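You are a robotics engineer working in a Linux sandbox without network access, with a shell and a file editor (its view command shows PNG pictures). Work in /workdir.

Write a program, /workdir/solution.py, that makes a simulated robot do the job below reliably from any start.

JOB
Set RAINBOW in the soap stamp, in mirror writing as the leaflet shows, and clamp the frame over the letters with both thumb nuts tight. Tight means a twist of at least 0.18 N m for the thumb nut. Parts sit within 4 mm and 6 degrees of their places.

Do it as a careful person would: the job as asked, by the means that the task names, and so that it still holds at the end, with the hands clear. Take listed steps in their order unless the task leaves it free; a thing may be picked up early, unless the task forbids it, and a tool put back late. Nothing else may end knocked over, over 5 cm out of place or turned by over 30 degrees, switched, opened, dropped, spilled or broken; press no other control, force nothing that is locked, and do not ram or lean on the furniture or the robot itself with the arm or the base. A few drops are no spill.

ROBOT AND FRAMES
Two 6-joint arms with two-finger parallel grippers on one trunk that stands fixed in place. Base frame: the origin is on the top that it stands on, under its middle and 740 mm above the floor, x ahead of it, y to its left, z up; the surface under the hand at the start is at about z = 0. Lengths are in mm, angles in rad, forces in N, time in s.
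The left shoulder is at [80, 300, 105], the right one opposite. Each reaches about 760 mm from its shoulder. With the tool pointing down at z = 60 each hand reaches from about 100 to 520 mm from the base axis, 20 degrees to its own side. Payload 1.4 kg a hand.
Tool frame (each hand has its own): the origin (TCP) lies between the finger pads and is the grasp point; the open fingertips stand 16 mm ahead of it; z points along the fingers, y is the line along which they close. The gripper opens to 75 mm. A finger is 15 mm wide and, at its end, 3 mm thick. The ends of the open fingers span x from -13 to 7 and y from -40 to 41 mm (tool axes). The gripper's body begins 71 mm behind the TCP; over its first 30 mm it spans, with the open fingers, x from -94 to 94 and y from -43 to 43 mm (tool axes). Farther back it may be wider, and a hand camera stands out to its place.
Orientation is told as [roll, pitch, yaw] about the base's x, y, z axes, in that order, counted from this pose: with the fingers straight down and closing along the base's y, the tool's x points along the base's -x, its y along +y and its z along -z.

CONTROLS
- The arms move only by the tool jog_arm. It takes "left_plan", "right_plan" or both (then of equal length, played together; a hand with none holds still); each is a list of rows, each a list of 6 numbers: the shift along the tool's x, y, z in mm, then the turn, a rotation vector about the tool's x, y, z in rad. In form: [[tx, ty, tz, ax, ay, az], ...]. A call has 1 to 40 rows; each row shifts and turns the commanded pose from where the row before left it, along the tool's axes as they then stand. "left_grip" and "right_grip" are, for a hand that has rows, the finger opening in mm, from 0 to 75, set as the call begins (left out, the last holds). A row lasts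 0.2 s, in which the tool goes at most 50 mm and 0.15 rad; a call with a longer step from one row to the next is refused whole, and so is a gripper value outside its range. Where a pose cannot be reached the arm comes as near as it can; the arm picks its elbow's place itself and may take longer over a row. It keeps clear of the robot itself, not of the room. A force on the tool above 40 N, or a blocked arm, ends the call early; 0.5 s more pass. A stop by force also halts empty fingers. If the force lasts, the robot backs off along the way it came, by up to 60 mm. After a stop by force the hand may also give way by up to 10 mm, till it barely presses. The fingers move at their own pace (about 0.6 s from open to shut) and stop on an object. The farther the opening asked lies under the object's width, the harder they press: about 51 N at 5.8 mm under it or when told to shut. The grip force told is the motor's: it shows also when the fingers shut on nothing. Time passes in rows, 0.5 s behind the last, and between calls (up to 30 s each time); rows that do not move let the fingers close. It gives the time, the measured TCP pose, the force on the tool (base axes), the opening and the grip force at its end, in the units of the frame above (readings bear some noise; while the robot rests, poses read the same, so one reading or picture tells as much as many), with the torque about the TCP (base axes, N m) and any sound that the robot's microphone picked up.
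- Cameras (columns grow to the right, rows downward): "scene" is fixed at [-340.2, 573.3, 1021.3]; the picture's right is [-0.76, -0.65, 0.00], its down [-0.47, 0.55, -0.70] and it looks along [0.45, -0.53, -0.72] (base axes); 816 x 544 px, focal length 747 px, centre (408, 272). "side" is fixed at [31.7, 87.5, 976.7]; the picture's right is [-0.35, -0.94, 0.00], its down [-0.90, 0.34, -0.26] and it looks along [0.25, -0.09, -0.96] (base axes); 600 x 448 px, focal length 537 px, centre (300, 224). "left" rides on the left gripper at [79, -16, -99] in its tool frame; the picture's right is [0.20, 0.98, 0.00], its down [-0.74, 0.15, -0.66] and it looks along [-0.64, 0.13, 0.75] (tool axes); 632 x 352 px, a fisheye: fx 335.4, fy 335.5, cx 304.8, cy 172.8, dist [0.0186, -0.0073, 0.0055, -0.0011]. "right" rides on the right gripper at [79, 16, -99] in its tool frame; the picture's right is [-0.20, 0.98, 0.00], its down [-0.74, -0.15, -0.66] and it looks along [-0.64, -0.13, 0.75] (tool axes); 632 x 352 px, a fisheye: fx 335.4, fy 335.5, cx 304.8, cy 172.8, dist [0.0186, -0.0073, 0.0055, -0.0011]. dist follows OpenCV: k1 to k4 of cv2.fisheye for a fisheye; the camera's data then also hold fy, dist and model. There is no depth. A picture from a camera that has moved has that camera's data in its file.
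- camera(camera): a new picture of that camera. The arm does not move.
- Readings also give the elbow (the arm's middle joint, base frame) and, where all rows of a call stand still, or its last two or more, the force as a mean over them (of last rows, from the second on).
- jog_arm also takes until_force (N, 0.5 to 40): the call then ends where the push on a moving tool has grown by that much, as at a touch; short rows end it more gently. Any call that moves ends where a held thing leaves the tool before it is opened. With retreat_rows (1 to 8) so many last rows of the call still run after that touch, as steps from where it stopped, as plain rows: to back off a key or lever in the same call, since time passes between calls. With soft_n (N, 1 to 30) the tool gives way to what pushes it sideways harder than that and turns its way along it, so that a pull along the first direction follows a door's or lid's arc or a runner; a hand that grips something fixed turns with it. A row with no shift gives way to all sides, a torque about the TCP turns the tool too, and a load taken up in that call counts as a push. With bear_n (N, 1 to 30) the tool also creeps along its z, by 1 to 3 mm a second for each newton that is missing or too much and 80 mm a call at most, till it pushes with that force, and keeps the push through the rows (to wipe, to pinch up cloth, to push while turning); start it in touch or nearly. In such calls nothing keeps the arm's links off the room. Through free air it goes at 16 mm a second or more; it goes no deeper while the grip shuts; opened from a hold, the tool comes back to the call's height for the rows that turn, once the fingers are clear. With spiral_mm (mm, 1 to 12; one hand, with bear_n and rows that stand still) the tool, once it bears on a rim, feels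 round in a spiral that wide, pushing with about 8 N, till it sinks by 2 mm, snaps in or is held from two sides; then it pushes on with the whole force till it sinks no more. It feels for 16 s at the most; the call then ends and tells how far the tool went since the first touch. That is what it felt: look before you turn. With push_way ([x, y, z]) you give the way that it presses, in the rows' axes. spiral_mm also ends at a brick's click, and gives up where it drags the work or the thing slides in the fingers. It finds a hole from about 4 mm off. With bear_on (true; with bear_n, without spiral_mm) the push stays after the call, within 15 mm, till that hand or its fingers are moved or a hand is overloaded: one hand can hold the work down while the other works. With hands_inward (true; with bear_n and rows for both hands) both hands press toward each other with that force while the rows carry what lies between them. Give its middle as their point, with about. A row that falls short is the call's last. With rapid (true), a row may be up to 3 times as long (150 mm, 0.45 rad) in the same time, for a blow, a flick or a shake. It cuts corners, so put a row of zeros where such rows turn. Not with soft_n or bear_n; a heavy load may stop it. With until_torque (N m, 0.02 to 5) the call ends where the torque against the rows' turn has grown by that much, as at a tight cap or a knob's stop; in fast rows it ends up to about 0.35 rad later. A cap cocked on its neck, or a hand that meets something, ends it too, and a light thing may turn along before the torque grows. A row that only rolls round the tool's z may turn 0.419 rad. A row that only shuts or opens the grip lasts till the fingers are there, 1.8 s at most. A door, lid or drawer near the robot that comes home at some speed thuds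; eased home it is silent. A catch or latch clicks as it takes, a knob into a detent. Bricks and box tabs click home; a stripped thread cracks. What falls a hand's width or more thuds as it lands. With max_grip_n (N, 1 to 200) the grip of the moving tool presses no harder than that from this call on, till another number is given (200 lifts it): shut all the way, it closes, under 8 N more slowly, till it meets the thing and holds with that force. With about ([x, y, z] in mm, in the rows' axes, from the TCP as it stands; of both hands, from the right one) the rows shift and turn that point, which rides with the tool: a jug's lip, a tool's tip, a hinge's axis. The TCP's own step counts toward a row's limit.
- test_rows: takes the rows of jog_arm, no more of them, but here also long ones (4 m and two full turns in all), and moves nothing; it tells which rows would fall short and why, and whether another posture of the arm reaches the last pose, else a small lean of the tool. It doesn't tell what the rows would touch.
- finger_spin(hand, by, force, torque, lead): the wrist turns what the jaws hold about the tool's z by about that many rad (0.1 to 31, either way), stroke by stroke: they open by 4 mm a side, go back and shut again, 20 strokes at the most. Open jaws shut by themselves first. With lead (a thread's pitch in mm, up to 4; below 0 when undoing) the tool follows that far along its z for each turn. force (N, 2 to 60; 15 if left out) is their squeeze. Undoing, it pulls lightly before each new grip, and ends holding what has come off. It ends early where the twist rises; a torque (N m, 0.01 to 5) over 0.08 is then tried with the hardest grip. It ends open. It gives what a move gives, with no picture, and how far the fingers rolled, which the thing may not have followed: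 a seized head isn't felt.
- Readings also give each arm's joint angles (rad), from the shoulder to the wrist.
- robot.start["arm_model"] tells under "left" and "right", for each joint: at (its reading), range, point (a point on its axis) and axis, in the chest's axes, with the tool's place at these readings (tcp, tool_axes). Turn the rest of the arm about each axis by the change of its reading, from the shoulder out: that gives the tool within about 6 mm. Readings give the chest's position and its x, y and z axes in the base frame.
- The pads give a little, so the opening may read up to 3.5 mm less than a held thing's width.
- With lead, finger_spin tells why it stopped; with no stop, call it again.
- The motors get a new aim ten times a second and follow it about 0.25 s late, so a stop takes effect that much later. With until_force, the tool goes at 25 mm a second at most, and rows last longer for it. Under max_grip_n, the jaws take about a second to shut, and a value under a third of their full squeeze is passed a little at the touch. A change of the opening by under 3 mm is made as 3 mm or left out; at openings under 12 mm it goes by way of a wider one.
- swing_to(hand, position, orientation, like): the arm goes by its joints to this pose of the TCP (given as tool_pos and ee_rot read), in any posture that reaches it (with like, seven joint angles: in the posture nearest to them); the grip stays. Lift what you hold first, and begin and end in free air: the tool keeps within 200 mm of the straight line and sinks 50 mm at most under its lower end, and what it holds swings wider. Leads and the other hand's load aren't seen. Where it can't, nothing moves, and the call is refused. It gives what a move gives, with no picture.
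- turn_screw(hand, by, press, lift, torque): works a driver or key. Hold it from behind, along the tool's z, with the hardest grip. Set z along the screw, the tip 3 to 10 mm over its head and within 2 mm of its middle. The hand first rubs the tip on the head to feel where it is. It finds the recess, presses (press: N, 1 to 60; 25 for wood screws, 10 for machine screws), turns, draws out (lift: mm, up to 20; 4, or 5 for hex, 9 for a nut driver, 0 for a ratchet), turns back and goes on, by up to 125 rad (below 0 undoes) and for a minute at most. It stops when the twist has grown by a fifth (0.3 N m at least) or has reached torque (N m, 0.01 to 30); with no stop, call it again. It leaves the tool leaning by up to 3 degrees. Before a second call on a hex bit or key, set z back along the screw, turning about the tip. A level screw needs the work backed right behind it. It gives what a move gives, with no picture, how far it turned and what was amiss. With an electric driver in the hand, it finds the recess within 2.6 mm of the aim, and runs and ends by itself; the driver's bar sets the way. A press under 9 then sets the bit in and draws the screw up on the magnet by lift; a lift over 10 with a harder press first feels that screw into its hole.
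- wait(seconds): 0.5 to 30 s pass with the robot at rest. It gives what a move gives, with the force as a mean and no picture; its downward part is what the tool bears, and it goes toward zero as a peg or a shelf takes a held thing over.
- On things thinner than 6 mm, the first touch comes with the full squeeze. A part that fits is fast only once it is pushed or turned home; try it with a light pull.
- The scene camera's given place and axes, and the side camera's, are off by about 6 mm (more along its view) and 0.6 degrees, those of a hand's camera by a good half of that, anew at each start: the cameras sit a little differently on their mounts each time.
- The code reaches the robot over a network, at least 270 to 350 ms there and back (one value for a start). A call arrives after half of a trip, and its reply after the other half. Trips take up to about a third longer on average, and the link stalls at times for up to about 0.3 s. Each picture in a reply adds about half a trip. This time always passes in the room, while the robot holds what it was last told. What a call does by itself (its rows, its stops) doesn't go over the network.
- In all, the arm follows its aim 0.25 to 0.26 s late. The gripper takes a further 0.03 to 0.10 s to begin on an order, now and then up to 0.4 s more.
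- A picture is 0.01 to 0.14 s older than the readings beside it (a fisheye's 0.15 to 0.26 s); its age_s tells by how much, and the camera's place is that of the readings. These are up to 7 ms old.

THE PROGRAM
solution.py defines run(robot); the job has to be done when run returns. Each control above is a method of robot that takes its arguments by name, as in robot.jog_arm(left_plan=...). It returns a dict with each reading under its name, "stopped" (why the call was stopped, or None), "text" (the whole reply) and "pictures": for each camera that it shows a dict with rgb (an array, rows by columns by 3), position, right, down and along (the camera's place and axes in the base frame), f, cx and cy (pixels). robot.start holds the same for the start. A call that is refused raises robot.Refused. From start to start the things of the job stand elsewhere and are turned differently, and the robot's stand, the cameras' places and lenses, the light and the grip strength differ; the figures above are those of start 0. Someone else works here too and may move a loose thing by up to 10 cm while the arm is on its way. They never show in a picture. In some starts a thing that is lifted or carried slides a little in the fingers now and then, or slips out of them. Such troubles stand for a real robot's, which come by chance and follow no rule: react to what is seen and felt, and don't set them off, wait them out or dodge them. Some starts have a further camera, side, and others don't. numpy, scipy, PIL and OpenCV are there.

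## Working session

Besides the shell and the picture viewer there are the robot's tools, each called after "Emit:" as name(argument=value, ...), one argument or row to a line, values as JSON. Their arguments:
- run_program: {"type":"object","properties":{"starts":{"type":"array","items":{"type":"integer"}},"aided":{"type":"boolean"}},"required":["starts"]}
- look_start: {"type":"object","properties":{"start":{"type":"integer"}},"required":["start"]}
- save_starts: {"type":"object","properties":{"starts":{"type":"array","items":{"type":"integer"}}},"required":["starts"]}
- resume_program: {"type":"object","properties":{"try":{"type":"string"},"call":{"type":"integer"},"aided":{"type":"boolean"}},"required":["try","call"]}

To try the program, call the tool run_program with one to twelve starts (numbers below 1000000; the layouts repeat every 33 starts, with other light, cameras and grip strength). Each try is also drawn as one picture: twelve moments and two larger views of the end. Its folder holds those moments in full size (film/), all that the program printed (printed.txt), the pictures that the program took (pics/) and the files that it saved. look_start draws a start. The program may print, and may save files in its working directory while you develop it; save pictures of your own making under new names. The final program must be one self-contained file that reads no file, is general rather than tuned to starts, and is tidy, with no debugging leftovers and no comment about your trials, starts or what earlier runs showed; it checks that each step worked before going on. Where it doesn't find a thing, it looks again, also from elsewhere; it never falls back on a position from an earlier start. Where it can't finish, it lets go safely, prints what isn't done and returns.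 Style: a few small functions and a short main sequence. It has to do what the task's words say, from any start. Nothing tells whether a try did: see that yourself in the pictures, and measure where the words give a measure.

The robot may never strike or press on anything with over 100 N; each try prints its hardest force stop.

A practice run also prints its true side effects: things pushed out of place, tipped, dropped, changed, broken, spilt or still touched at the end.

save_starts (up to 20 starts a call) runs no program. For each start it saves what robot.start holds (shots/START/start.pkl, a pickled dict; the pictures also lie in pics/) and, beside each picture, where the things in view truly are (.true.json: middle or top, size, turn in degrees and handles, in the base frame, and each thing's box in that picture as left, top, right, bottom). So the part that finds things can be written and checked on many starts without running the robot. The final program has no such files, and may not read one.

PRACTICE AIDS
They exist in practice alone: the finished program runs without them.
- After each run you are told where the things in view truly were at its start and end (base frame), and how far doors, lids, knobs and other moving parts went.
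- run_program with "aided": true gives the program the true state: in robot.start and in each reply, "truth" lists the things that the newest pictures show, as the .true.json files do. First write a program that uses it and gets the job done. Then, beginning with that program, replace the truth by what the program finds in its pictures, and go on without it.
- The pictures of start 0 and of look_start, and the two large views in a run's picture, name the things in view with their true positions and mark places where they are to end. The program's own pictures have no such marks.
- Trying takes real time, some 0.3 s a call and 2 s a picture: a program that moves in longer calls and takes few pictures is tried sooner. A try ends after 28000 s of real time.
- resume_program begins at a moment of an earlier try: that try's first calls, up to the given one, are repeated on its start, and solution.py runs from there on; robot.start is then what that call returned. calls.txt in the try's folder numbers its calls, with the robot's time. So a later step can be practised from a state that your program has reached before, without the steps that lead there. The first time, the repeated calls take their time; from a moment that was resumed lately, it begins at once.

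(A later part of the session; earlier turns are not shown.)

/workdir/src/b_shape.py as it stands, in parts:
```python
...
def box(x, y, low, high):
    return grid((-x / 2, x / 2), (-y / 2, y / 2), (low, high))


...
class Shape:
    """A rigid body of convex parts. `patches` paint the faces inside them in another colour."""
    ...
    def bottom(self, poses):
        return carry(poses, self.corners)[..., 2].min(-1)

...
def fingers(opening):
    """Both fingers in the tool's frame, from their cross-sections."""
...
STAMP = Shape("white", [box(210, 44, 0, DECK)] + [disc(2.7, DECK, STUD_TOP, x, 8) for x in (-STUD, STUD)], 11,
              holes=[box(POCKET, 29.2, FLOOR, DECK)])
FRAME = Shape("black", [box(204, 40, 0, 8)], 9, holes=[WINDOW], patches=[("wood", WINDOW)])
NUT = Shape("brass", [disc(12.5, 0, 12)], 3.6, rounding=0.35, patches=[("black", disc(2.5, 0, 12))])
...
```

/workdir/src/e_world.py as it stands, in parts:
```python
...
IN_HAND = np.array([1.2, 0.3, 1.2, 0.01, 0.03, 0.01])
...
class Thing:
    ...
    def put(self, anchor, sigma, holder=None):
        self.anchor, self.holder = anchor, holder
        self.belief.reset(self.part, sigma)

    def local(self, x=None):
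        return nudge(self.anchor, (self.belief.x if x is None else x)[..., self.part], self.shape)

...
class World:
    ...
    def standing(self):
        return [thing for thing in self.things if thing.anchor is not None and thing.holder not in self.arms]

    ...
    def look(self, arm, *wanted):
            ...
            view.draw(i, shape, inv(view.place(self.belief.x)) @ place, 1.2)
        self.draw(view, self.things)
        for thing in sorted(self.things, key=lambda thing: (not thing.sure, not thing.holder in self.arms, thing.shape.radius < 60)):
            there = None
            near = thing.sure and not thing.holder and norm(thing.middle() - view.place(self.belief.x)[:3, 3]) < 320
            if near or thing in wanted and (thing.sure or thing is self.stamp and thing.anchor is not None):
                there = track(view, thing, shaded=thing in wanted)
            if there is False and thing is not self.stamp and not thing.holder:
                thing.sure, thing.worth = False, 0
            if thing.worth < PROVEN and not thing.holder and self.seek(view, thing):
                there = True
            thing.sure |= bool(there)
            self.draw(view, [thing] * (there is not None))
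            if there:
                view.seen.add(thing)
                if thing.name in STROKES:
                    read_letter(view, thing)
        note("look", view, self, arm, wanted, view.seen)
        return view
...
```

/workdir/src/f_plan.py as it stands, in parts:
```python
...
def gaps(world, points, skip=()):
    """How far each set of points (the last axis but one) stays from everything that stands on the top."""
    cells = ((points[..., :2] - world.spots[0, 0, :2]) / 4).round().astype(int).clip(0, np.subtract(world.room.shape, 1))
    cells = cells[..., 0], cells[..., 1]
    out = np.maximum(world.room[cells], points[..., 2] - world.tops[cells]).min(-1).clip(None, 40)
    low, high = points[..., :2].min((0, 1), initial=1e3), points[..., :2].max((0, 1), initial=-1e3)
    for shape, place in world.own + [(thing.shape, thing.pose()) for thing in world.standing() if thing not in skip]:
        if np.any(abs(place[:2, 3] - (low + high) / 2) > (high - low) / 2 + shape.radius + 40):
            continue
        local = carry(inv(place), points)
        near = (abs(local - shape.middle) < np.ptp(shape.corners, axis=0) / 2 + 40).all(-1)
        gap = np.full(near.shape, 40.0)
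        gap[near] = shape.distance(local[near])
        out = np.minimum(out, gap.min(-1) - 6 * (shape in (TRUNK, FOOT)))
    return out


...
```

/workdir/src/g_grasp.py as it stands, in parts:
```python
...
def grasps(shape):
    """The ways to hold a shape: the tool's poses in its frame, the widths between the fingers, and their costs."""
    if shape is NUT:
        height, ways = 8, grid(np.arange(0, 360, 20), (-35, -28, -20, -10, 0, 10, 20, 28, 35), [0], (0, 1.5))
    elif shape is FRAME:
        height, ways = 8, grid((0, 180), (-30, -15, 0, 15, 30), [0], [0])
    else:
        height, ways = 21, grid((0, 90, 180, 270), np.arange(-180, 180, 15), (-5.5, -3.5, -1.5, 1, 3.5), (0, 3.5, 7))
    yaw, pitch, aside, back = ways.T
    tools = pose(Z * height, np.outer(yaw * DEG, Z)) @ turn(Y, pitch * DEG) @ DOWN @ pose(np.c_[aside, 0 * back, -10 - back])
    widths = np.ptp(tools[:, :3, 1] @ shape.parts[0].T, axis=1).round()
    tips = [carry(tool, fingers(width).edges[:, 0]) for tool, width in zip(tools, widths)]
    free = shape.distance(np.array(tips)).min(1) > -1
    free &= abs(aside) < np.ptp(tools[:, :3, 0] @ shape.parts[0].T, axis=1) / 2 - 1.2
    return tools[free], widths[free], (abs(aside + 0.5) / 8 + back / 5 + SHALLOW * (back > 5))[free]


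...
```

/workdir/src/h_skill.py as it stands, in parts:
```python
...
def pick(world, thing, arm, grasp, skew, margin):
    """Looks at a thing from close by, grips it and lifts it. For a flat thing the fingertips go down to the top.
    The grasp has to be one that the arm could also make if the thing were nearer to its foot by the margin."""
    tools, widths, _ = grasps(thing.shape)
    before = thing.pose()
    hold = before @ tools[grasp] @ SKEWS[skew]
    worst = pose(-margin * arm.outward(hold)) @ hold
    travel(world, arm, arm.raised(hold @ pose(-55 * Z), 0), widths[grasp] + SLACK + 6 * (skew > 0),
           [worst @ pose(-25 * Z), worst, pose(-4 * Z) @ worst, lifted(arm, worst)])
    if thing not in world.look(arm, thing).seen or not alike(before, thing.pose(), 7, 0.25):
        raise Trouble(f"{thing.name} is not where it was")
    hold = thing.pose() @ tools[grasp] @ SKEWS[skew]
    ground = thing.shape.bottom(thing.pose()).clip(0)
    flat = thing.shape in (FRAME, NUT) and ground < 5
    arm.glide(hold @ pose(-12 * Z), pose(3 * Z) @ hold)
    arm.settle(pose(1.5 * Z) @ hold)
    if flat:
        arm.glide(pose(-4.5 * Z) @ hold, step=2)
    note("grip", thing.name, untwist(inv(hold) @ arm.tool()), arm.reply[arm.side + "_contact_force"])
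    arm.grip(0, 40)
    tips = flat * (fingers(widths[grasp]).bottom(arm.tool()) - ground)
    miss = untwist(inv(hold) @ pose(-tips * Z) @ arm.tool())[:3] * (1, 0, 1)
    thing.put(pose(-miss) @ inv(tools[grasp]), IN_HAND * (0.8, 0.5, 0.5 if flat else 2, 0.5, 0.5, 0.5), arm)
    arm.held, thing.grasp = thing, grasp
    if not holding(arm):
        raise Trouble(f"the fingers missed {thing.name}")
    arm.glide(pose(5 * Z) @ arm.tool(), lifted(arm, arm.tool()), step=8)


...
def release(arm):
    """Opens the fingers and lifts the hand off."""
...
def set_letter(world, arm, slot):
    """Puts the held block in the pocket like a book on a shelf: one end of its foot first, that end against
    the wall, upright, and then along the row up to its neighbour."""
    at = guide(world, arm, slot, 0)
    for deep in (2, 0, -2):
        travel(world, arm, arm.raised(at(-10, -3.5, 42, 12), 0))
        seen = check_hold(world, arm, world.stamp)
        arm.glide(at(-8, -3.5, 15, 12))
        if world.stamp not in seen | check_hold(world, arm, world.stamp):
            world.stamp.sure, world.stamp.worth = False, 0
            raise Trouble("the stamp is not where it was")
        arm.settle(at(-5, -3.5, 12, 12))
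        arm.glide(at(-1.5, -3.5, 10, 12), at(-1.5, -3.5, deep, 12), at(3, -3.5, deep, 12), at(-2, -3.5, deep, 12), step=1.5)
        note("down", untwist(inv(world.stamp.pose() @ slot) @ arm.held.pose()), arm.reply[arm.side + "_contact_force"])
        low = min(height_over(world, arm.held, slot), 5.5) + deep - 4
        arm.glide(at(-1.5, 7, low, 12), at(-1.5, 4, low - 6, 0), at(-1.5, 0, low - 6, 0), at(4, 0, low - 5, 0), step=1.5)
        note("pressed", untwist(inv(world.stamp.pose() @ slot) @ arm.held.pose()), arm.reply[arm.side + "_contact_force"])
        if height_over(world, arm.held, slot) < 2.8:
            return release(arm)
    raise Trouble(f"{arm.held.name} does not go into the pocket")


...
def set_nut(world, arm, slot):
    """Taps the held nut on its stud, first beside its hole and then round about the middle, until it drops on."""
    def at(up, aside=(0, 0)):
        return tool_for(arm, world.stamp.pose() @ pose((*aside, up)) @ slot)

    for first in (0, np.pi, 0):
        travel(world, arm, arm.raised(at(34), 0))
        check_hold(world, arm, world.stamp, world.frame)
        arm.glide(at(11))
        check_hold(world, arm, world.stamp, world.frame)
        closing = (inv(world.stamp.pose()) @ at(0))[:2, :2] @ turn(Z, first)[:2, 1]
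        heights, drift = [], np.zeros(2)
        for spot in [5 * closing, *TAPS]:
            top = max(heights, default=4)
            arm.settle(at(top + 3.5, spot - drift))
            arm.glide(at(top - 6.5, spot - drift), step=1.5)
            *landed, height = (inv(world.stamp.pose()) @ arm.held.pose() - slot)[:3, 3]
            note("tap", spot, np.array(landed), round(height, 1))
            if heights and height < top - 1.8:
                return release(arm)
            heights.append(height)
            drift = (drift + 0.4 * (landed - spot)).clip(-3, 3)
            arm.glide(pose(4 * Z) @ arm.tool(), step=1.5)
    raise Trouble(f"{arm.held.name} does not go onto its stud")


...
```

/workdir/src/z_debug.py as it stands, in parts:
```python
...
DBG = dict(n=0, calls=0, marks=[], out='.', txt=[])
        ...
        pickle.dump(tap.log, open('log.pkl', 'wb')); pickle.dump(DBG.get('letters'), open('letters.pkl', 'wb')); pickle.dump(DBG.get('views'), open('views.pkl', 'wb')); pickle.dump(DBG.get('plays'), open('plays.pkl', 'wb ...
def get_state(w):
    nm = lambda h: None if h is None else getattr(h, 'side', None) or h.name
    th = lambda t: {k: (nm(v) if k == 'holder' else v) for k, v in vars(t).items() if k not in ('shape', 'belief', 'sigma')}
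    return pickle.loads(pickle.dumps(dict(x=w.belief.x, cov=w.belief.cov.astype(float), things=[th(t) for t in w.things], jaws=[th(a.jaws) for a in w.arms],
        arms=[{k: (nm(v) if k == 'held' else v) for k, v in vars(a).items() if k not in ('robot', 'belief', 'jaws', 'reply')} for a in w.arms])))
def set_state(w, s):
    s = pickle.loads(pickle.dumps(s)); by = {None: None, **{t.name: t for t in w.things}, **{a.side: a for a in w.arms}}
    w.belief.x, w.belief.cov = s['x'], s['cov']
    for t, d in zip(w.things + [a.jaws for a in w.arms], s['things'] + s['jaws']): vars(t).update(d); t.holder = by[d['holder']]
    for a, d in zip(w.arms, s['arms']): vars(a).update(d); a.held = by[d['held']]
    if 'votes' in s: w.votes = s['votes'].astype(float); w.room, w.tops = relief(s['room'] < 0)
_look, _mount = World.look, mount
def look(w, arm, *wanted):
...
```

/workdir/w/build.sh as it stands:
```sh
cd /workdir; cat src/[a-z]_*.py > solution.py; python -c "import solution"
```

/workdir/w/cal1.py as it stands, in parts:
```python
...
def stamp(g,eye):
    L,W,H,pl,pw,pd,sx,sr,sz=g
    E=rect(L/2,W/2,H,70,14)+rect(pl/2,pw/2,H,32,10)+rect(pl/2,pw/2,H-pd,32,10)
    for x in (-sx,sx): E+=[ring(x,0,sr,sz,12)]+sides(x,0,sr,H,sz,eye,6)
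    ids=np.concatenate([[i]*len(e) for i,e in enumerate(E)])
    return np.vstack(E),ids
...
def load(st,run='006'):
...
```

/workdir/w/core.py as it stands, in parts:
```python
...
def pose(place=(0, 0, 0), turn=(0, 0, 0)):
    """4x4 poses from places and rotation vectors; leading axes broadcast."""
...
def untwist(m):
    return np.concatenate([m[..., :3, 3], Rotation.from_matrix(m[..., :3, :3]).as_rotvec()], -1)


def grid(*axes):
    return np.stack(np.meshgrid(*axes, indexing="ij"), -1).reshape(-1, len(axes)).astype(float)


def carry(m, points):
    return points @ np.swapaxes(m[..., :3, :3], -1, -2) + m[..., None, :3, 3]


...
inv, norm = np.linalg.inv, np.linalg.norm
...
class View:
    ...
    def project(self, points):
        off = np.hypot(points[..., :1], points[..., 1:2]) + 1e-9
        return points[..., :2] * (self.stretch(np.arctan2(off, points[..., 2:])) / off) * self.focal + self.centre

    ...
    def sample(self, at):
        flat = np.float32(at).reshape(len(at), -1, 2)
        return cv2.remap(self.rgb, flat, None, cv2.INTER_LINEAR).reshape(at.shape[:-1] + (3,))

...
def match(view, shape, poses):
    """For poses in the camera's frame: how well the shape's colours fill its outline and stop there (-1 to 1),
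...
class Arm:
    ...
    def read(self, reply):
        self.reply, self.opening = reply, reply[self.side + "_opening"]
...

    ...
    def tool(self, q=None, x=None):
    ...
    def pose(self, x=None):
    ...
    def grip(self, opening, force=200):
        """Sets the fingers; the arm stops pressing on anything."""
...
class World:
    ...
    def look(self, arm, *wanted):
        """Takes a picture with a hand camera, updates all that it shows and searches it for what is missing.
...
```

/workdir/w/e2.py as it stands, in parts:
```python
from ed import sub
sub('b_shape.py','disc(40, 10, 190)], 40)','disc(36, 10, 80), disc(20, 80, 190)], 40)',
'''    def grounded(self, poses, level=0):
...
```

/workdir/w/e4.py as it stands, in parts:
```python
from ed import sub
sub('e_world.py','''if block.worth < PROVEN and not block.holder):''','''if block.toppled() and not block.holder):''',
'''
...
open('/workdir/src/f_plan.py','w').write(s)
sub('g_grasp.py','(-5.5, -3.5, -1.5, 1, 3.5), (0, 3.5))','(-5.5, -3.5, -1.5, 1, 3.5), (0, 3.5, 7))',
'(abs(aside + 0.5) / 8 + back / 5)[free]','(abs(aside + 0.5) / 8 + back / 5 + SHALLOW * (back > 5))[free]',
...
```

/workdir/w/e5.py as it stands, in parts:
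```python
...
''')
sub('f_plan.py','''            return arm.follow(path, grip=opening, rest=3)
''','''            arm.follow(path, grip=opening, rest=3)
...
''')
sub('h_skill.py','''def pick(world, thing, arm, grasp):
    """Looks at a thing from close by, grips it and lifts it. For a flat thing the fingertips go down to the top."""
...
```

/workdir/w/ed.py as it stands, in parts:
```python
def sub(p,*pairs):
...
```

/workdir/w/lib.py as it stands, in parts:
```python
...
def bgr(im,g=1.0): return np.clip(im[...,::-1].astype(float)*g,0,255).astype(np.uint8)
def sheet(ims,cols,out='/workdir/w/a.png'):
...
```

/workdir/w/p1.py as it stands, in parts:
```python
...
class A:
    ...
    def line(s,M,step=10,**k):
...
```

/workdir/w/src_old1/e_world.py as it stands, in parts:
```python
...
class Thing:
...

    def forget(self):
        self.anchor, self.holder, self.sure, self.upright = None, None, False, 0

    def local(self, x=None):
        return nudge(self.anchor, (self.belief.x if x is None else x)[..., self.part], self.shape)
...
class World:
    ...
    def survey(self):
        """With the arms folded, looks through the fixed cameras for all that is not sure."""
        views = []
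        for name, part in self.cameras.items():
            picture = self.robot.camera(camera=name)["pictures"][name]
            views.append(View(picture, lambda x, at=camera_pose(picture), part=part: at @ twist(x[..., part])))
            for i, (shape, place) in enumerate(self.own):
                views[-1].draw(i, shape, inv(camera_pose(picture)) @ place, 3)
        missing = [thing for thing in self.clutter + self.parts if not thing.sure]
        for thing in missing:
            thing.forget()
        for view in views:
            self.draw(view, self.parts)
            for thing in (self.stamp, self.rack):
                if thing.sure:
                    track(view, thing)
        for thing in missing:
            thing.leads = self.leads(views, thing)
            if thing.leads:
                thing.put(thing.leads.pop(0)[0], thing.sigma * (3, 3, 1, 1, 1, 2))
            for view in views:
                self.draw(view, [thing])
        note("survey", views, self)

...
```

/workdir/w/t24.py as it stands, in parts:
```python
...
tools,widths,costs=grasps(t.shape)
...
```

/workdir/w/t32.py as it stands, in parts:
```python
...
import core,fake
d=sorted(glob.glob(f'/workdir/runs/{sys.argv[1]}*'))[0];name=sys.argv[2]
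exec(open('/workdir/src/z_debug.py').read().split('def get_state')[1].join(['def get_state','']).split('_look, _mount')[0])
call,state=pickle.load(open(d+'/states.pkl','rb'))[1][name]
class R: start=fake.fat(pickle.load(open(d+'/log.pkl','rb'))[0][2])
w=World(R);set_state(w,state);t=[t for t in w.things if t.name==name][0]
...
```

View /workdir/w/m1.png

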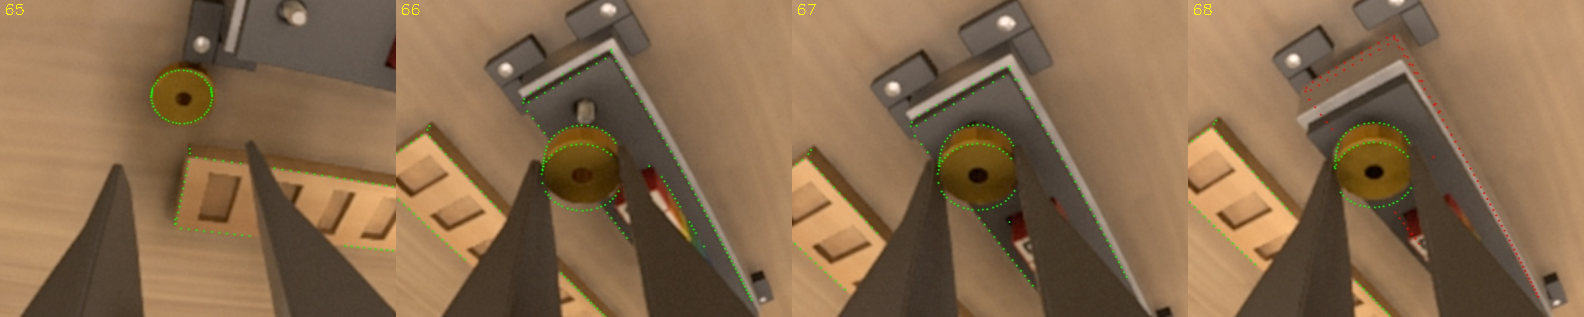

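```bash
cd /workdir/w; export OMP_NUM_THREADS=1; cat > t34.py <<'E'
from lib import *
import core,fake
core.note=lambda *a,**k:None
exec(open('/workdir/src/z_debug.py').read().split('def get_state')[1].join(['def get_state','']).split('_look, _mount')[0])
ims=[]
for run,ns in (('045_start65',(59,65,66)),('045_start35',(50,51,52,53,54,55,56,57,58,59,60))):
    d='/workdir/runs/'+run
    S,M=pickle.load(open(d+'/states.pkl','rb'));L=pickle.load(open(d+'/log.pkl','rb'))
    class R:
        start=fake.fat(L[0][2])
        def camera(camera): return R.cur
    w=World(R)
    for n,c,side,wanted,st in S:
        if n in ns:
            set_state(w,st);arm=w.arms[side=='left'];R.cur=fake.fat(L[c+1][2])
            v=w.look(arm,w.stamp);place=inv(v.place(w.belief.x))@w.stamp.pose()
            for end in (1,-1):
                P=grid(end*np.arange(70,140,.25),np.arange(-50,50,.25),[8]).reshape(-1,400,3)
                at=v.project(carry(place,P))
                if ((at>0)&(at<(631,351))).all(-1).mean()<.9: continue
                im=bgr(255*(v.sample(at)/255)**.7).copy()
                for x in range(70,140,10): cv2.line(im,(0,(x-70)*4),(8,(x-70)*4),(0,255,0));cv2.putText(im,str(x),(10,(x-70)*4+4),0,.35,(0,255,0))
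                for y in range(-50,50,10): cv2.line(im,((y+50)*4,270),((y+50)*4,280),(0,255,0));cv2.putText(im,str(y),((y+50)*4-8,266),0,.35,(0,255,0))
                cv2.putText(im,f"{n} eye {inv(place)[:3,3].round()}",(50,12),0,.4,(0,255,255));ims.append(im)
sheet(ims[:8],4,'m1.png')
E
python t34.py; cd ../runs; cat 03[689]*/dbg.txt 04[45]*/dbg.txt | grep "^grip nut\|^grip frame" | tr -d '[' | awk '{print ($2=="nut")?$6:$5}' | sort -n | tr '\n' ' '; echo; cat 03[689]*/dbg.txt 04[45]*/dbg.txt | grep -A1 "^hold nut" | grep "^tap" | tr -d '[]' | awk '{printf "%.1f/%s ", sqrt(($2-$4)^2+($3-$5)^2), $6}'
```

```text
-7.55 -4.83 -4.56 -3.08 -2.69 -2.46 -1.9 -1.59 -1.38 -1.1 -1.08 -1.03 -0.99 -0.98 -0.9 -0.88 -0.82 -0.69 -0.58 -0.57 -0.55 -0.5 -0.47 -0.43 -0.4 -0.22 -0.2 -0.19 -0.15 -0.15 -0.13 -0.12 -0.12 -0.09 -0.09 -0.08 -0.08 -0.07 -0.07 -0.07 -0.07 -0.05 -0.01 0.02 0.04 0.05 0.06 0.11 0.25 0.27 0.27 0.3 0.3 0.32 0.32 0.33 0.36 0.42 0.43 0.46 0.47 0.49 0.49 0.51 0.52 0.52 0.54 0.56 0.61 0.61 0.65 0.67 0.7 0.75 0.8 0.81 0.83 0.84 0.84 0.9 0.91 0.92 0.92 0.94 0.94 1. 1.04 1.19 1.19 1.19 1.21 3.8 5.29 
2.9/4.3 2.3/0.7 0.9/3.3 0.7/6.9 3.9/3.3 0.2/3.6 1.5/3.3 6.5/-3.2 0.3/3.7 2.0/3.9 0.8/3.8 0.4/3.9 0.3/4.1 0.2/2.9 1.6/3.0 2.2/4.3 0.4/4.7 0.1/4.6 1.5/2.9 0.9/2.9 0.6/5.2 1.0/3.2 1.1/4.9 0.4/4.1 0.7/2.3 1.5/4.3 1.2/3.6 1.4/2.3 0.6/3.3 1.1/2.8 1.9/4.1 1.2/4.5 0.1/1.0 0.5/3.4 1.3/3.2 2.8/2.5 1.2/2.5 0.9/3.6 0.1/3.0 0.4/3.0 0.3/3.1 1.6/0.5 0.5/2.4 0.2/2.8 1.3/3.9 0.5/3.2 1.2/2.7 0.2/3.2 0.3/4.4 1.4/3.2 4.2/6.1 4.3/6.5 1.0/0.2 1.3/0.0 0.1/0.1 4.0/2.2 0.0/1.6 3.5/1.7 4.2/2.3 1.2/2.2 4.2/1.9 3.8/2.6 0.7/1.8 3.9/1.4 4.4/2.3 2.2/2.0 2.0/1.6 1.0/1.9 3.0/1.9 0.6/1.6 1.1/2.7 1.8/5.0 2.0/-5.1 
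```

View /workdir/w/m1.png

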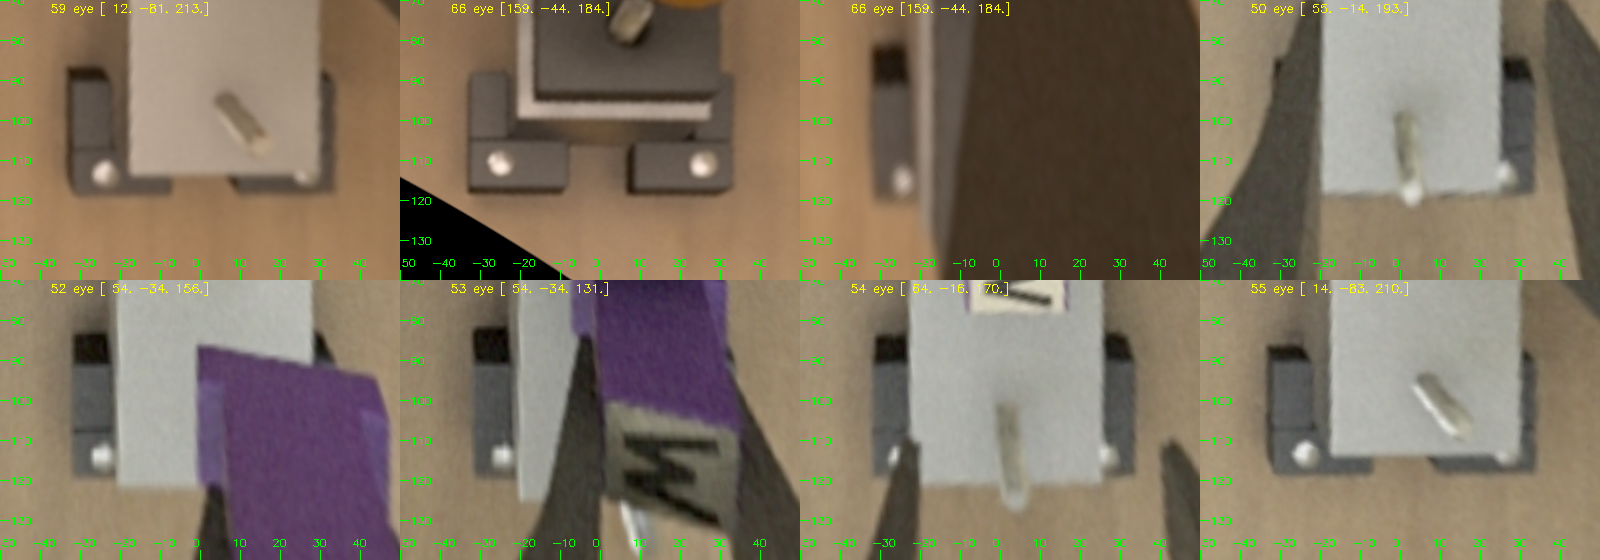

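```bash
cd /workdir/runs; python - <<'E'
import glob,re,numpy as np
for f in sorted(glob.glob('03[689]*/dbg.txt')+glob.glob('04[45]*/dbg.txt')):
    L=open(f).read().split('\n');seq=[];out=[]
    for i,l in enumerate(L):
        n=[float(x) for x in re.findall(r'-?\d+\.\d*',l)]
        if re.match('grip (nut|frame)',l) and abs(n[2])>2.4: print(f,l,'||',[x for x in L[i:i+6] if x.startswith(('hold','trouble'))][:1])
        if l.startswith('tap'): seq.append(n)
        elif seq and not l.startswith('   c'):
            s=np.array(seq);seq=[]
            out.append(f"{len(s)}"+(f"[{np.ptp(s[:4,2:4],axis=0).max():.1f}]" if len(s)>=4 else ''))
    print(f[:11],*out)
E
```

```text
036_start11
036_start24 2 5[4.5]
036_start27/dbg.txt grip nut 1 [ 2.22  0.19 -2.46 -0.    0.02 -0.  ] [5.3, 0.5, 12.6] || ['hold nut 1 24.9 [-0.31 -0.49 -2.39 -0.03 -0.02  0.  ]']
036_start27 2 2
036_start28 2 2
036_start4/dbg.txt grip nut 2 [ 2.16  0.17 -3.08  0.    0.01 -0.01] [2.5, -0.3, 6.7] || ['trouble the left arm was stopped: stopped in row 9 (left hand): the held thing left the tool; the commanded pose is now the measured one']
036_start4/ 2 3
038_start12 2 2
038_start13 2 2
038_start15 2 2
038_start17 2 2
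038_start6/ 2 2
038_start8/ 2 2
039_start19 2 2
039_start20/dbg.txt grip frame [-0.8   0.46  3.8   0.   -0.01 -0.  ] [0.1, 1.1, 2.1] || ['hold frame 39.4 [ 0.68  0.2  -5.05 -0.    0.   -0.01]']
039_start20 2 2
039_start21 2 3
039_start22/dbg.txt grip frame [-0.18  0.6   5.29 -0.    0.    0.  ] [0.6, -1.2, 3.0] || ['trouble the fingers missed frame']
039_start22
039_start23
039_start25 2 2
039_start26 2 2
039_start30 2 2
044_start23 2 2
045_start34 2 3
045_start35 2 2
045_start37/dbg.txt grip nut 2 [ 1.05  0.1  -4.83  0.01  0.01 -0.01] [3.7, 0.0, 8.6] || ['hold nut 2 24.8 [ 1.47 -0.2  -0.3  -0.01 -0.01 -0.  ]']
045_start37 2 2
045_start40 2 3
045_start44 2 2
045_start55 2 2
045_start56 2 2
045_start62/dbg.txt grip nut 2 [ 0.01  0.72 -4.56 -0.   -0.01 -0.  ] [6.2, -0.4, 14.0] || ['hold nut 2 24.2 [ 2.06 -0.21  0.21 -0.   -0.   -0.  ]']
045_start62 2 3
045_start64
045_start65/dbg.txt grip nut 1 [ 1.06 -0.46 -7.55 -0.    0.   -0.  ] [1.1, -2.6, 15.7] || ['hold nut 1 24.6 [ 2.52  0.51  1.08 -0.   -0.06  0.  ]']
045_start65/dbg.txt grip nut 1 [-0.79 -0.37 -2.69  0.   -0.    0.  ] [-2.7, -3.1, -0.8] || ['hold nut 1 24.3 [ 1.29  0.06  1.64  0.01 -0.01  0.  ]']
045_start65 15[0.7] 13[2.0] 15[4.1] 15[7.9] 15[3.7] 15[6.1] 15[5.2] 15[9.0] 15[6.7] 15[4.5] 15[6.1] 15[6.5] 15[4.8] 15[4.8] 15[6.8] 15[6.0] 15[4.6] 15[5.1] 15[5.0] 15[3.9] 15[3.6] 2 2
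```

```bash
cd /workdir/w; export OMP_NUM_THREADS=1; cat > e6.py <<'E'
from ed import sub
sub('b_shape.py','''FRAME = Shape(''','''BRACKETS = Shape("black", [box(30, 67, 0, 12) + x * X for x in (-102, 102)], 20)
FRAME = Shape(''')
sub('f_plan.py','''    for shape, place in world.own + [(thing.shape, thing.pose()) for thing in world.standing() if thing not in skip]:
''','''    solids = [(thing.shape, thing.pose()) for thing in world.standing() if thing not in skip]
    for shape, place in world.own + solids + [(BRACKETS, place) for shape, place in solids if shape is STAMP]:
''')
sub('g_grasp.py','''height, ways = 8, grid((0, 180), (-30, -15, 0, 15, 30), [0], [0])''','''height, ways = 8, np.vstack([grid((0, 180), (-30, -15, 0, 15, 30), [0], [0]), grid((0, 180), [0], (-40, 40), [0])])''')
sub('h_skill.py','''    tips = flat * (fingers(widths[grasp]).bottom(arm.tool()) - ground)
    miss = untwist(inv(hold) @ pose(-tips * Z) @ arm.tool())[:3] * (1, 0, 1)
    thing.put(pose(-miss) @ inv(tools[grasp]), IN_HAND * (0.8, 0.5, 0.5 if flat else 2, 0.5, 0.5, 0.5), arm)
''','''    tips = flat * (fingers(widths[grasp]).bottom(arm.tool()) - ground)
    miss = untwist(inv(hold) @ pose(-np.clip(tips, -3, 3) * Z) @ arm.tool())[:3] * (1, 0, 1)
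    thing.put(pose(-miss) @ inv(tools[grasp]), IN_HAND * (0.8, 0.5, 0.5 if flat and tips < 3 else 2, 0.5, 0.5, 0.5), arm)
''',
'''    """Taps the held nut on its stud, first beside its hole and then round about the middle, until it drops on."""''',
'''    """Taps the held nut on its stud, first beside its hole and then round about the middle, until it drops on
    or the stud keeps it from moving aside."""''',
'''        heights, drift = [], np.zeros(2)
''','''        heights, landings, drift = [], [], np.zeros(2)
''',
'''            if heights and height < top - 1.8:
                return release(arm)
''','''            landings.append(landed)
            if heights and height < top - 1.8 or len(landings) == 4 and np.ptp(landings, axis=0).max() < 2.2:
                return release(arm)
''',
'''            else:
                thing.sure, thing.worth = False, 0
''','''            else:
                thing.forget()
                world.rack.forget()
''',
'''    thing.sure, thing.worth = False, 0
    arm.grip(''','''    thing.forget()
    arm.grip(''',
'''            world.stamp.sure, world.stamp.worth = False, 0
''','''            world.stamp.forget()
''')
sub('e_world.py','''                thing.sure, thing.worth = False, 0
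''','''                thing.forget()
''','''    def local(self, x=None):''','''    def forget(self):
        self.sure, self.worth = False, 0

    def local(self, x=None):''')
E
python e6.py; python t24.py 045_start65 "nut 1" | head; python t24.py 045_start64 frame | tail -12; python resume.py 045_start64 frame; cd ../runs; for s in 55 37 44 34 62; do echo == $s; grep -B3 "^trouble [^t]\|^trouble the [fr][ii][ng][gh]\|^trouble the left" 045_start$s/dbg.txt | cut -c1-250; done
```

```text
[[   0.77    0.63   -0.    263.47]
 [  -0.63    0.77    0.   -153.49]
 [   0.     -0.      1.      0.  ]
 [   0.      0.      0.      1.  ]]
right 192 62
   80 0.1 inf dir [ 0. -0. -1.] cam [-0.76 -0.65 -0.  ] q [ 0.62  0.13  2.12  0.83 -0.08 -0.07] gap -4.2 [ 244. -139.    8.]
   62 0.1 4.3 dir [ 0. -0. -1.] cam [-0.94 -0.35 -0.  ] q [ 0.57  0.12  2.13  0.83 -0.08  0.22] gap 1.2 [ 250. -133.   12.]
   98 0.1 inf dir [ 0. -0. -1.] cam [-0.49 -0.87  0.  ] q [ 0.67  0.11  2.14  0.83 -0.08 -0.37] gap -5.5 [ 241. -147.    6.]
   44 0.1 0.7 dir [ 0. -0. -1.] cam [-1.   -0.01 -0.  ] q [ 0.51  0.1   2.15  0.83 -0.08  0.52] gap 7.9 [ 283. -133.   18.]
   116 0.1 inf dir [ 0. -0. -1.] cam [-0.16 -0.99  0.  ] q [ 0.72  0.09  2.17  0.83 -0.08 -0.67] gap -5.6 [ 242. -140.    7.]
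[[   0.99    0.11   -0.    310.42]
 [  -0.11    0.99    0.   -205.4 ]
 [   0.      0.      1.      0.  ]
 [   0.      0.      0.      1.  ]]
right 6 2
   2 0.1 inf dir [ 0. -0. -1.] cam [-0.99  0.11 -0.  ] q [0.3  0.23 2.01 0.9  0.01 0.39] gap -1.2 [ 308. -174.   10.]
   3 0.9 inf dir [-0.26  0.03 -0.97] cam [-0.96  0.1   0.26] q [ 0.26  0.47  1.77  1.16 -0.08  0.33] gap -1.2 [ 309. -174.   11.]
   1 0.9 inf dir [ 0.26 -0.03 -0.97] cam [-0.96  0.1  -0.26] q [0.37 0.01 2.25 0.66 0.13 0.45] gap -1.7 [ 307. -173.   10.]
   0 3.6 inf dir [ 0.5  -0.05 -0.87] cam [-0.86  0.09 -0.5 ] q [ 0.47 -0.19  2.48  0.41  0.28  0.5 ] gap -1.9 [ 305. -173.   11.]
left 0 0
045_start64 call 307 228990
== 55
==== mount frame at call 289
plan frame right 7 direct cost=5.7 skew=0 direct=5.7 least=5.4 tool=[[-0.0, 0.0, -1.0], [0.0, -0.0, 18.0]]
#59 c292 look r [ 287. -311.   73.] ['frame']: frame!! .47m.26/.57/.09/18 ?frame[238,-292].64 ?frame[248,-292].54 rack .62m.67/.77/.99/1
trouble frame is not where it was
== 37
plan nut 2 right 66 [125.  90.   0.] cost=7.8 skew=0 direct=inf least=1.6 tool=[[-0.2, -0.3, -0.9], [1.7, 3.0, 17.4]]
#68 c358 look r [ 33. -81.  69.] ['nut 2']: nut 2 .69m.72/1/1/0
   c359 jog_arm: None | 
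trouble the right arm was stopped: out of reach
== 44
plan I left 217 [215. 240.   1.] cost=25.9 skew=0 direct=inf least=4.2 tool=[[-0.9, 0.0, -0.5], [17.5, 0.0, 24.7]]
#35 c153 look l [244. -52.  61.] ['I']: frame .86m.81/.92/.96/10 rack .34m.30/.20/.94/2 I .46m.47/.91/.52/1 ?I[259,-91]L.55 ?I[266,-111]L.51 B .73m.69/1/.79/9 [+.98] O!! .02m.03/.36/.06/0 W .79m.72/1/.66/2
grip I [-1.42  0.18 -0.35  0.   -0.    0.  ] [-3.2, 2.5, 0.2]
trouble the fingers missed I
--
plan W right 854 [ 335. -150.    8.] cost=15.8 skew=0 direct=inf least=2.7 tool=[[1.0, -0.0, -0.0], [-10.0, 0.0, 22.0]]
#65 c356 look r [ 330. -138.   75.] ['W']: frame .93m.83/.84/.99/5 W .90m.80/1/.84/0 [+1.15]
grip W [ 0.42 -0.18 -2.08  0.    0.    0.  ] [1.0, -0.7, 1.3]
trouble the fingers missed W
== 34
#25 c88 look r [211.  28.  90.] ['R', 'stamp']: R .86m.77/.93/.86/1 stamp .98m.69/.48/.89/2 rack .59m.68/.79/1/1 B .88m.79/.90/.89/0 [+.48] W .69m.70/1/.90/3 [+2.00] nut 1 .69m.68/1/.95/4
hold R 19.0 [ 0.37 -0.05  1.01 -0.   -0.01 -0.01]
   c89 jog_arm: stopped in row 9 (right hand): the held thing left the tool; the commanded pose is now the measured one | stopped in row 9 (right hand): the held thing left the tool; the commanded pose is now the measured one
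trouble the right arm was stopped: stopped in row 9 (right hand): the held thing left the tool; the commanded pose is now the measured one
== 62
==== mount I at call 125
plan I right 826 direct cost=4.6 skew=0 direct=4.6 least=3.5 tool=[[-0.0, 0.0, -1.0], [-3.5, 0.0, 31.0]]
   c127 jog_arm: None | 
trouble the right arm was stopped: out of reach
--
#59 c308 look r [ 219. -229.   73.] ['frame']: frame .93m.74/.71/.87/0 rack .55m.59/.65/.96/1
grip frame [ 0.46  0.34 -0.69 -0.   -0.   -0.01] [0.1, -0.3, 10.3]
   c316 jog_arm: stopped in row 8 (right hand): the held thing left the tool; the commanded pose is now the measured one | stopped in row 8 (right hand): the held thing left the tool; the commanded pose is now the measured one
trouble the right arm was stopped: stopped in row 8 (right hand): the held thing left the tool; the commanded pose is now the measured oneTraceback (most recent call last):
  File "/workdir/w/t24.py", line 18, in <module>
    print('  ',g,e0[a,g].round(1),e1[a,g].round(1),'dir',h[:3,2],'cam',h[:3,0],'q',arm.solve(h),'gap',gp.min().round(1),pts[k].round())
    ~~~~~^^^^^^^^^^^^^^^^^^^^^^^^^^^^^^^^^^^^^^^^^^^^^^^^^^^^^^^^^^^^^^^^^^^^^^^^^^^^^^^^^^^^^^^^^^^^^^^^^^^^^^^^^^^^^^^^^^^^^^^^^^^^^^
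BrokenPipeError: [Errno 32] Broken pipe
```

Emit:
resume_program(
  try="045_start64",
  call=307,
  aided=true,
)

```text
start 64: the program crashed; ended at 885 s after 0 calls; force stops 0; side effects: none; picture: runs/046_start64/film.png
truly, at the start (base frame, mm): red letter block middle [395.0, 84.0, 15.0], turned 79.0 degrees; orange letter block middle [386.0, -174.0, 18.0], turned 155.0 degrees; yellow letter block middle [232.0, 123.0, 15.0], turned -42.0 degrees; green letter block middle [217.0, 204.0, 15.0], turned -94.0 degrees; teal letter block middle [142.0, -166.0, 15.0], turned -36.0 degrees; blue letter block middle [385.0, -9.0, 15.0], turned 86.0 degrees; purple letter block middle [157.0, 156.0, 15.0], turned 33.0 degrees; clamp frame middle [313.0, -205.0, 4.0], turned -6.0 degrees; thumb nut middle [289.0, 233.0, 6.0], turned 148.0 degrees; thumb nut middle [346.0, 99.0, 6.0], turned 107.0 degrees; red soap arch middle [298.0, -342.0, 27.0], turned -86.0 degrees; green soap arch middle [213.0, -358.0, 17.0], turned -94.0 degrees; yellow soap arch middle [355.0, -500.0, 20.0], turned -93.0 degrees; rainbow leaflet middle [529.0, -500.0, 133.0], turned -90.0 degrees; rainbow mould middle [240.0, -500.0, 20.0], turned -90.0 degrees; letter rack middle [315.0, -40.0, 6.0], turned -90.0 degrees
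truly, at the end (base frame, mm): red letter block middle [216.0, -83.0, 31.0], turned -90.0 degrees; orange letter block middle [216.0, -69.0, 31.0], turned -90.0 degrees; yellow letter block middle [216.0, -57.0, 31.0], turned 90.0 degrees; green letter block middle [216.0, -45.0, 31.0], turned -90.0 degrees; teal letter block middle [216.0, -32.0, 31.0], turned -90.0 degrees; blue letter block middle [216.0, -18.0, 31.0], turned 90.0 degrees; purple letter block middle [216.0, -3.0, 31.0], turned -90.0 degrees; clamp frame middle [312.0, -206.0, 4.0], turned -7.0 degrees; thumb nut middle [289.0, 233.0, 6.0], turned 148.0 degrees; thumb nut middle [346.0, 99.0, 6.0], turned 107.0 degrees; soap stamp body middle [216.0, -41.0, 20.0], turned -90.0 degrees; letter rack middle [315.0, -40.0, 6.0], turned -90.0 degrees; red soap arch middle [298.0, -342.0, 27.0], turned -86.0 degrees; green soap arch middle [213.0, -358.0, 17.0], turned -94.0 degrees; stamp leaflet middle [572.0, -10.0, 133.0], turned -80.0 degrees
cpu 0 MB 92
Traceback (most recent call last):
  File "solution.py", line 1640, in run
    try: _run(tap)
         ~~~~^^^^^
  File "solution.py", line 1572, in run
    set_word(world)
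    ~~~~~~~~^^^^^^^
  File "solution.py", line 1555, in set_word
    for block in list(absent_letters(world)):
                 ~~~~^^^^^^^^^^^^^^^^^^^^^^^
  File "solution.py", line 1540, in absent_letters
    along = world.stamp.pose()[:3, 0]
            ~~~~~~~~~~~~~~~~^^
  File "solution.py", line 759, in pose
    return self.holder.pose(x) @ self.local(x) if self.holder else self.local(x)
                                                                   ~~~~~~~~~~^^^
  File "solution.py", line 756, in local
    return nudge(self.anchor, (self.belief.x if x is None else x)[..., self.part], self.shape)
  File "solution.py", line 393, in nudge
    middles = carry(poses, shape.middle[None])[..., 0, :]
              ~~~~~^^^^^^^^^^^^^^^^^^^^^^^^^^^
  File "solution.py", line 42, in carry
    return points @ np.swapaxes(m[..., :3, :3], -1, -2) + m[..., None, :3, 3]
                                ~^^^^^^^^^^^^^
TypeError: 'NoneType' object is not subscriptable
```

```bash
cd /workdir/w; export OMP_NUM_THREADS=1; cat >> ../src/z_debug.py <<'E'
_absent = absent_letters
def absent_letters(w): return [] if 'resume' in DBG else _absent(w)
E
python resume.py 045_start64 frame
```

```text
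045_start64 call 307 228990
```

Emit:
resume_program(
  try="045_start64",
  call=307,
  aided=true,
)

```text
start 64: the program ran to its end; ended at 1082 s after 84 calls; force stops 0; side effects: none; picture: runs/047_start64/film.png
truly, at the start (base frame, mm): red letter block middle [395.0, 84.0, 15.0], turned 79.0 degrees; orange letter block middle [386.0, -174.0, 18.0], turned 155.0 degrees; yellow letter block middle [232.0, 123.0, 15.0], turned -42.0 degrees; green letter block middle [217.0, 204.0, 15.0], turned -94.0 degrees; teal letter block middle [142.0, -166.0, 15.0], turned -36.0 degrees; blue letter block middle [385.0, -9.0, 15.0], turned 86.0 degrees; purple letter block middle [157.0, 156.0, 15.0], turned 33.0 degrees; clamp frame middle [313.0, -205.0, 4.0], turned -6.0 degrees; thumb nut middle [289.0, 233.0, 6.0], turned 148.0 degrees; thumb nut middle [346.0, 99.0, 6.0], turned 107.0 degrees; red soap arch middle [298.0, -342.0, 27.0], turned -86.0 degrees; green soap arch middle [213.0, -358.0, 17.0], turned -94.0 degrees; yellow soap arch middle [355.0, -500.0, 20.0], turned -93.0 degrees; rainbow leaflet middle [529.0, -500.0, 133.0], turned -90.0 degrees; rainbow mould middle [240.0, -500.0, 20.0], turned -90.0 degrees; letter rack middle [315.0, -40.0, 6.0], turned -90.0 degrees
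truly, at the end (base frame, mm): red letter block middle [216.0, -83.0, 31.0], turned -90.0 degrees; orange letter block middle [216.0, -69.0, 31.0], turned -90.0 degrees; yellow letter block middle [216.0, -57.0, 31.0], turned 90.0 degrees; green letter block middle [216.0, -45.0, 31.0], turned -90.0 degrees; teal letter block middle [216.0, -32.0, 31.0], turned -90.0 degrees; blue letter block middle [216.0, -18.0, 31.0], turned 90.0 degrees; purple letter block middle [216.0, -3.0, 31.0], turned -90.0 degrees; clamp frame middle [216.0, -40.0, 27.0], turned 90.0 degrees; thumb nut middle [289.0, 233.0, 6.0], turned 148.0 degrees; thumb nut middle [346.0, 99.0, 6.0], turned 107.0 degrees; rainbow mould middle [240.0, -500.0, 20.0], turned -90.0 degrees; green soap arch middle [213.0, -358.0, 17.0], turned -94.0 degrees; yellow soap arch middle [355.0, -500.0, 20.0], turned -93.0 degrees; red soap arch middle [298.0, -342.0, 27.0], turned -86.0 degrees; blue soap arch middle [215.0, -640.0, 13.0], turned -85.0 degrees; orange soap arch middle [300.0, -655.0, 24.0], turned -87.0 degrees
Trying again: no way to take nut 1.
Trying again: no way to take nut 1.
Trying again: no way to take nut 1.
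Trying again: no way to take nut 1.
Trying again: no way to take nut 1.
Trying again: no way to take nut 1.
Trying again: no way to take nut 1.
Trying again: no way to take nut 1.
Trying again: no way to take nut 1.
Trying again: no way to take nut 1.
Trying again: no way to take nut 1.
Trying again: no way to take nut 1.
Not done: nut 1 could not be put in its place
cpu 28 MB 178
```

```bash
cd /workdir/w; export OMP_NUM_THREADS=1; head -22 ../runs/047*/dbg.txt | cut -c1-220; python resume.py 045_start65 "nut 1"
```

```text
==== mount frame at call 307
plan frame right 10 [140. 120.   0.] cost=13.6 skew=0 direct=inf least=4.9 tool=[[0.0, 0.0, -1.0], [40.0, 0.0, 18.0]]
#0 c310 look r [ 350. -212.   73.] ['frame']: frame .97m.67/.52/.76/0
grip frame [-0.3  -0.25 -0.44 -0.   -0.   -0.  ] [2.4, -0.4, 8.8]
#1 c319 look r [177. 120.  44.] ['frame']: frame .97m.70/.56/.92/3 stamp .52m.45/.55/.91/3 nut 2 .65m.62/.96/.98/4
hold frame 39.6 [-0.22 -0.02 -0.2  -0.01  0.01  0.01]
#2 c323 look r [179. 113.  68.] ['frame']: stamp .56m.50/.56/.89/1 frame .97m.70/.51/.85/1 nut 1 .70m.66/.84/1/3 nut 2 .71m.66/1/.97/5
plan frame right 2 direct cost=5.3 skew=0 direct=5.3 least=4.9 tool=[[0.0, 0.0, -1.0], [-0.0, 0.0, 18.0]]
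#3 c326 look r [133. 118.  72.] ['frame']: stamp .41m.41/.45/.87/0 frame .94m.76/.75/.90/1
grip frame [ 1.4   0.46  0.41 -0.   -0.   -0.  ] [2.5, 5.4, 5.4]
slide -0.5
#4 c337 look r [202. -44.  91.] ['frame', 'stamp']: frame .96m.76/.67/.73/2 rack .67m.64/.54/.99/0
hold frame 39.4 [-0.79  0.01 -0.27 -0.   -0.   -0.01]
slide -0.0
#5 c339 look r [205. -42.  73.] ['frame', 'stamp']: frame .85m.72/.68/.71/1 rack .62m.64/.59/.99/0
hold frame 39.4 [-0.69 -0.14 -0.4  -0.01  0.   -0.  ]
hooked [ 0.79 -0.23 17.7  -0.   -0.   -0.  ]
slide -0.0
#6 c345 look r [213. -41.  59.] ['frame', 'stamp']: frame .91m.73/.69/.85/1 rack .60m.65/.71/.99/0
hold frame 39.4 [-0.72 -0.46 -0.19 -0.02  0.   -0.  ]
studs [ 0.26 -0.22 12.73  0.   -0.   -0.  ]
shaken [ 0.9  -2.65  9.67 -0.01 -0.   -0.01]
045_start65 call 327 237108
```

Emit:
resume_program(
  try="045_start65",
  call=327,
  aided=true,
)

```text
start 65: the program ran to its end; ended at 2031 s after 413 calls; force stops 0; side effects: none; picture: runs/048_start65/film.png
truly, at the start (base frame, mm): red letter block middle [151.0, -118.0, 15.0], turned -6.0 degrees; orange letter block middle [375.0, -167.0, 15.0], turned -125.0 degrees; yellow letter block middle [379.0, 72.0, 15.0], turned 91.0 degrees; green letter block middle [371.0, 1.0, 15.0], turned 78.0 degrees; teal letter block middle [385.0, -75.0, 15.0], turned -16.0 degrees; blue letter block middle [167.0, -290.0, 15.0], turned -71.0 degrees; purple letter block middle [158.0, 212.0, 15.0], turned 63.0 degrees; clamp frame middle [290.0, -212.0, 4.0], turned 0.0 degrees; thumb nut middle [265.0, -155.0, 6.0], turned -180.0 degrees; thumb nut middle [137.0, 54.0, 6.0], turned -157.0 degrees; red soap arch middle [298.0, -342.0, 27.0], turned -86.0 degrees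; green soap arch middle [213.0, -358.0, 17.0], turned -94.0 degrees; yellow soap arch middle [355.0, -500.0, 20.0], turned -93.0 degrees; rainbow leaflet middle [529.0, -500.0, 133.0], turned -90.0 degrees; rainbow mould middle [240.0, -500.0, 20.0], turned -90.0 degrees; letter rack middle [315.0, -40.0, 6.0], turned -90.0 degrees
truly, at the end (base frame, mm): red letter block middle [217.0, -80.0, 30.0], turned -91.0 degrees; orange letter block middle [217.0, -66.0, 30.0], turned -91.0 degrees; yellow letter block middle [217.0, -54.0, 30.0], turned 90.0 degrees; green letter block middle [217.0, -42.0, 30.0], turned 90.0 degrees; teal letter block middle [217.0, -28.0, 30.0], turned -90.0 degrees; blue letter block middle [217.0, -15.0, 30.0], turned 89.0 degrees; purple letter block middle [218.0, 1.0, 30.0], turned -91.0 degrees; clamp frame middle [218.0, -39.0, 27.0], turned 89.0 degrees; thumb nut middle [216.0, -127.0, 36.0], turned 111.0 degrees; thumb nut middle [218.0, 49.0, 37.0], turned 172.0 degrees; rainbow mould middle [240.0, -500.0, 20.0], turned -90.0 degrees; green soap arch middle [213.0, -358.0, 17.0], turned -94.0 degrees; red soap arch middle [298.0, -342.0, 27.0], turned -86.0 degrees; yellow soap arch middle [355.0, -500.0, 20.0], turned -93.0 degrees; blue soap arch middle [215.0, -640.0, 13.0], turned -85.0 degrees; orange soap arch middle [300.0, -655.0, 24.0], turned -87.0 degrees
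RAINBOW is set and clamped.
cpu 24 MB 188
```

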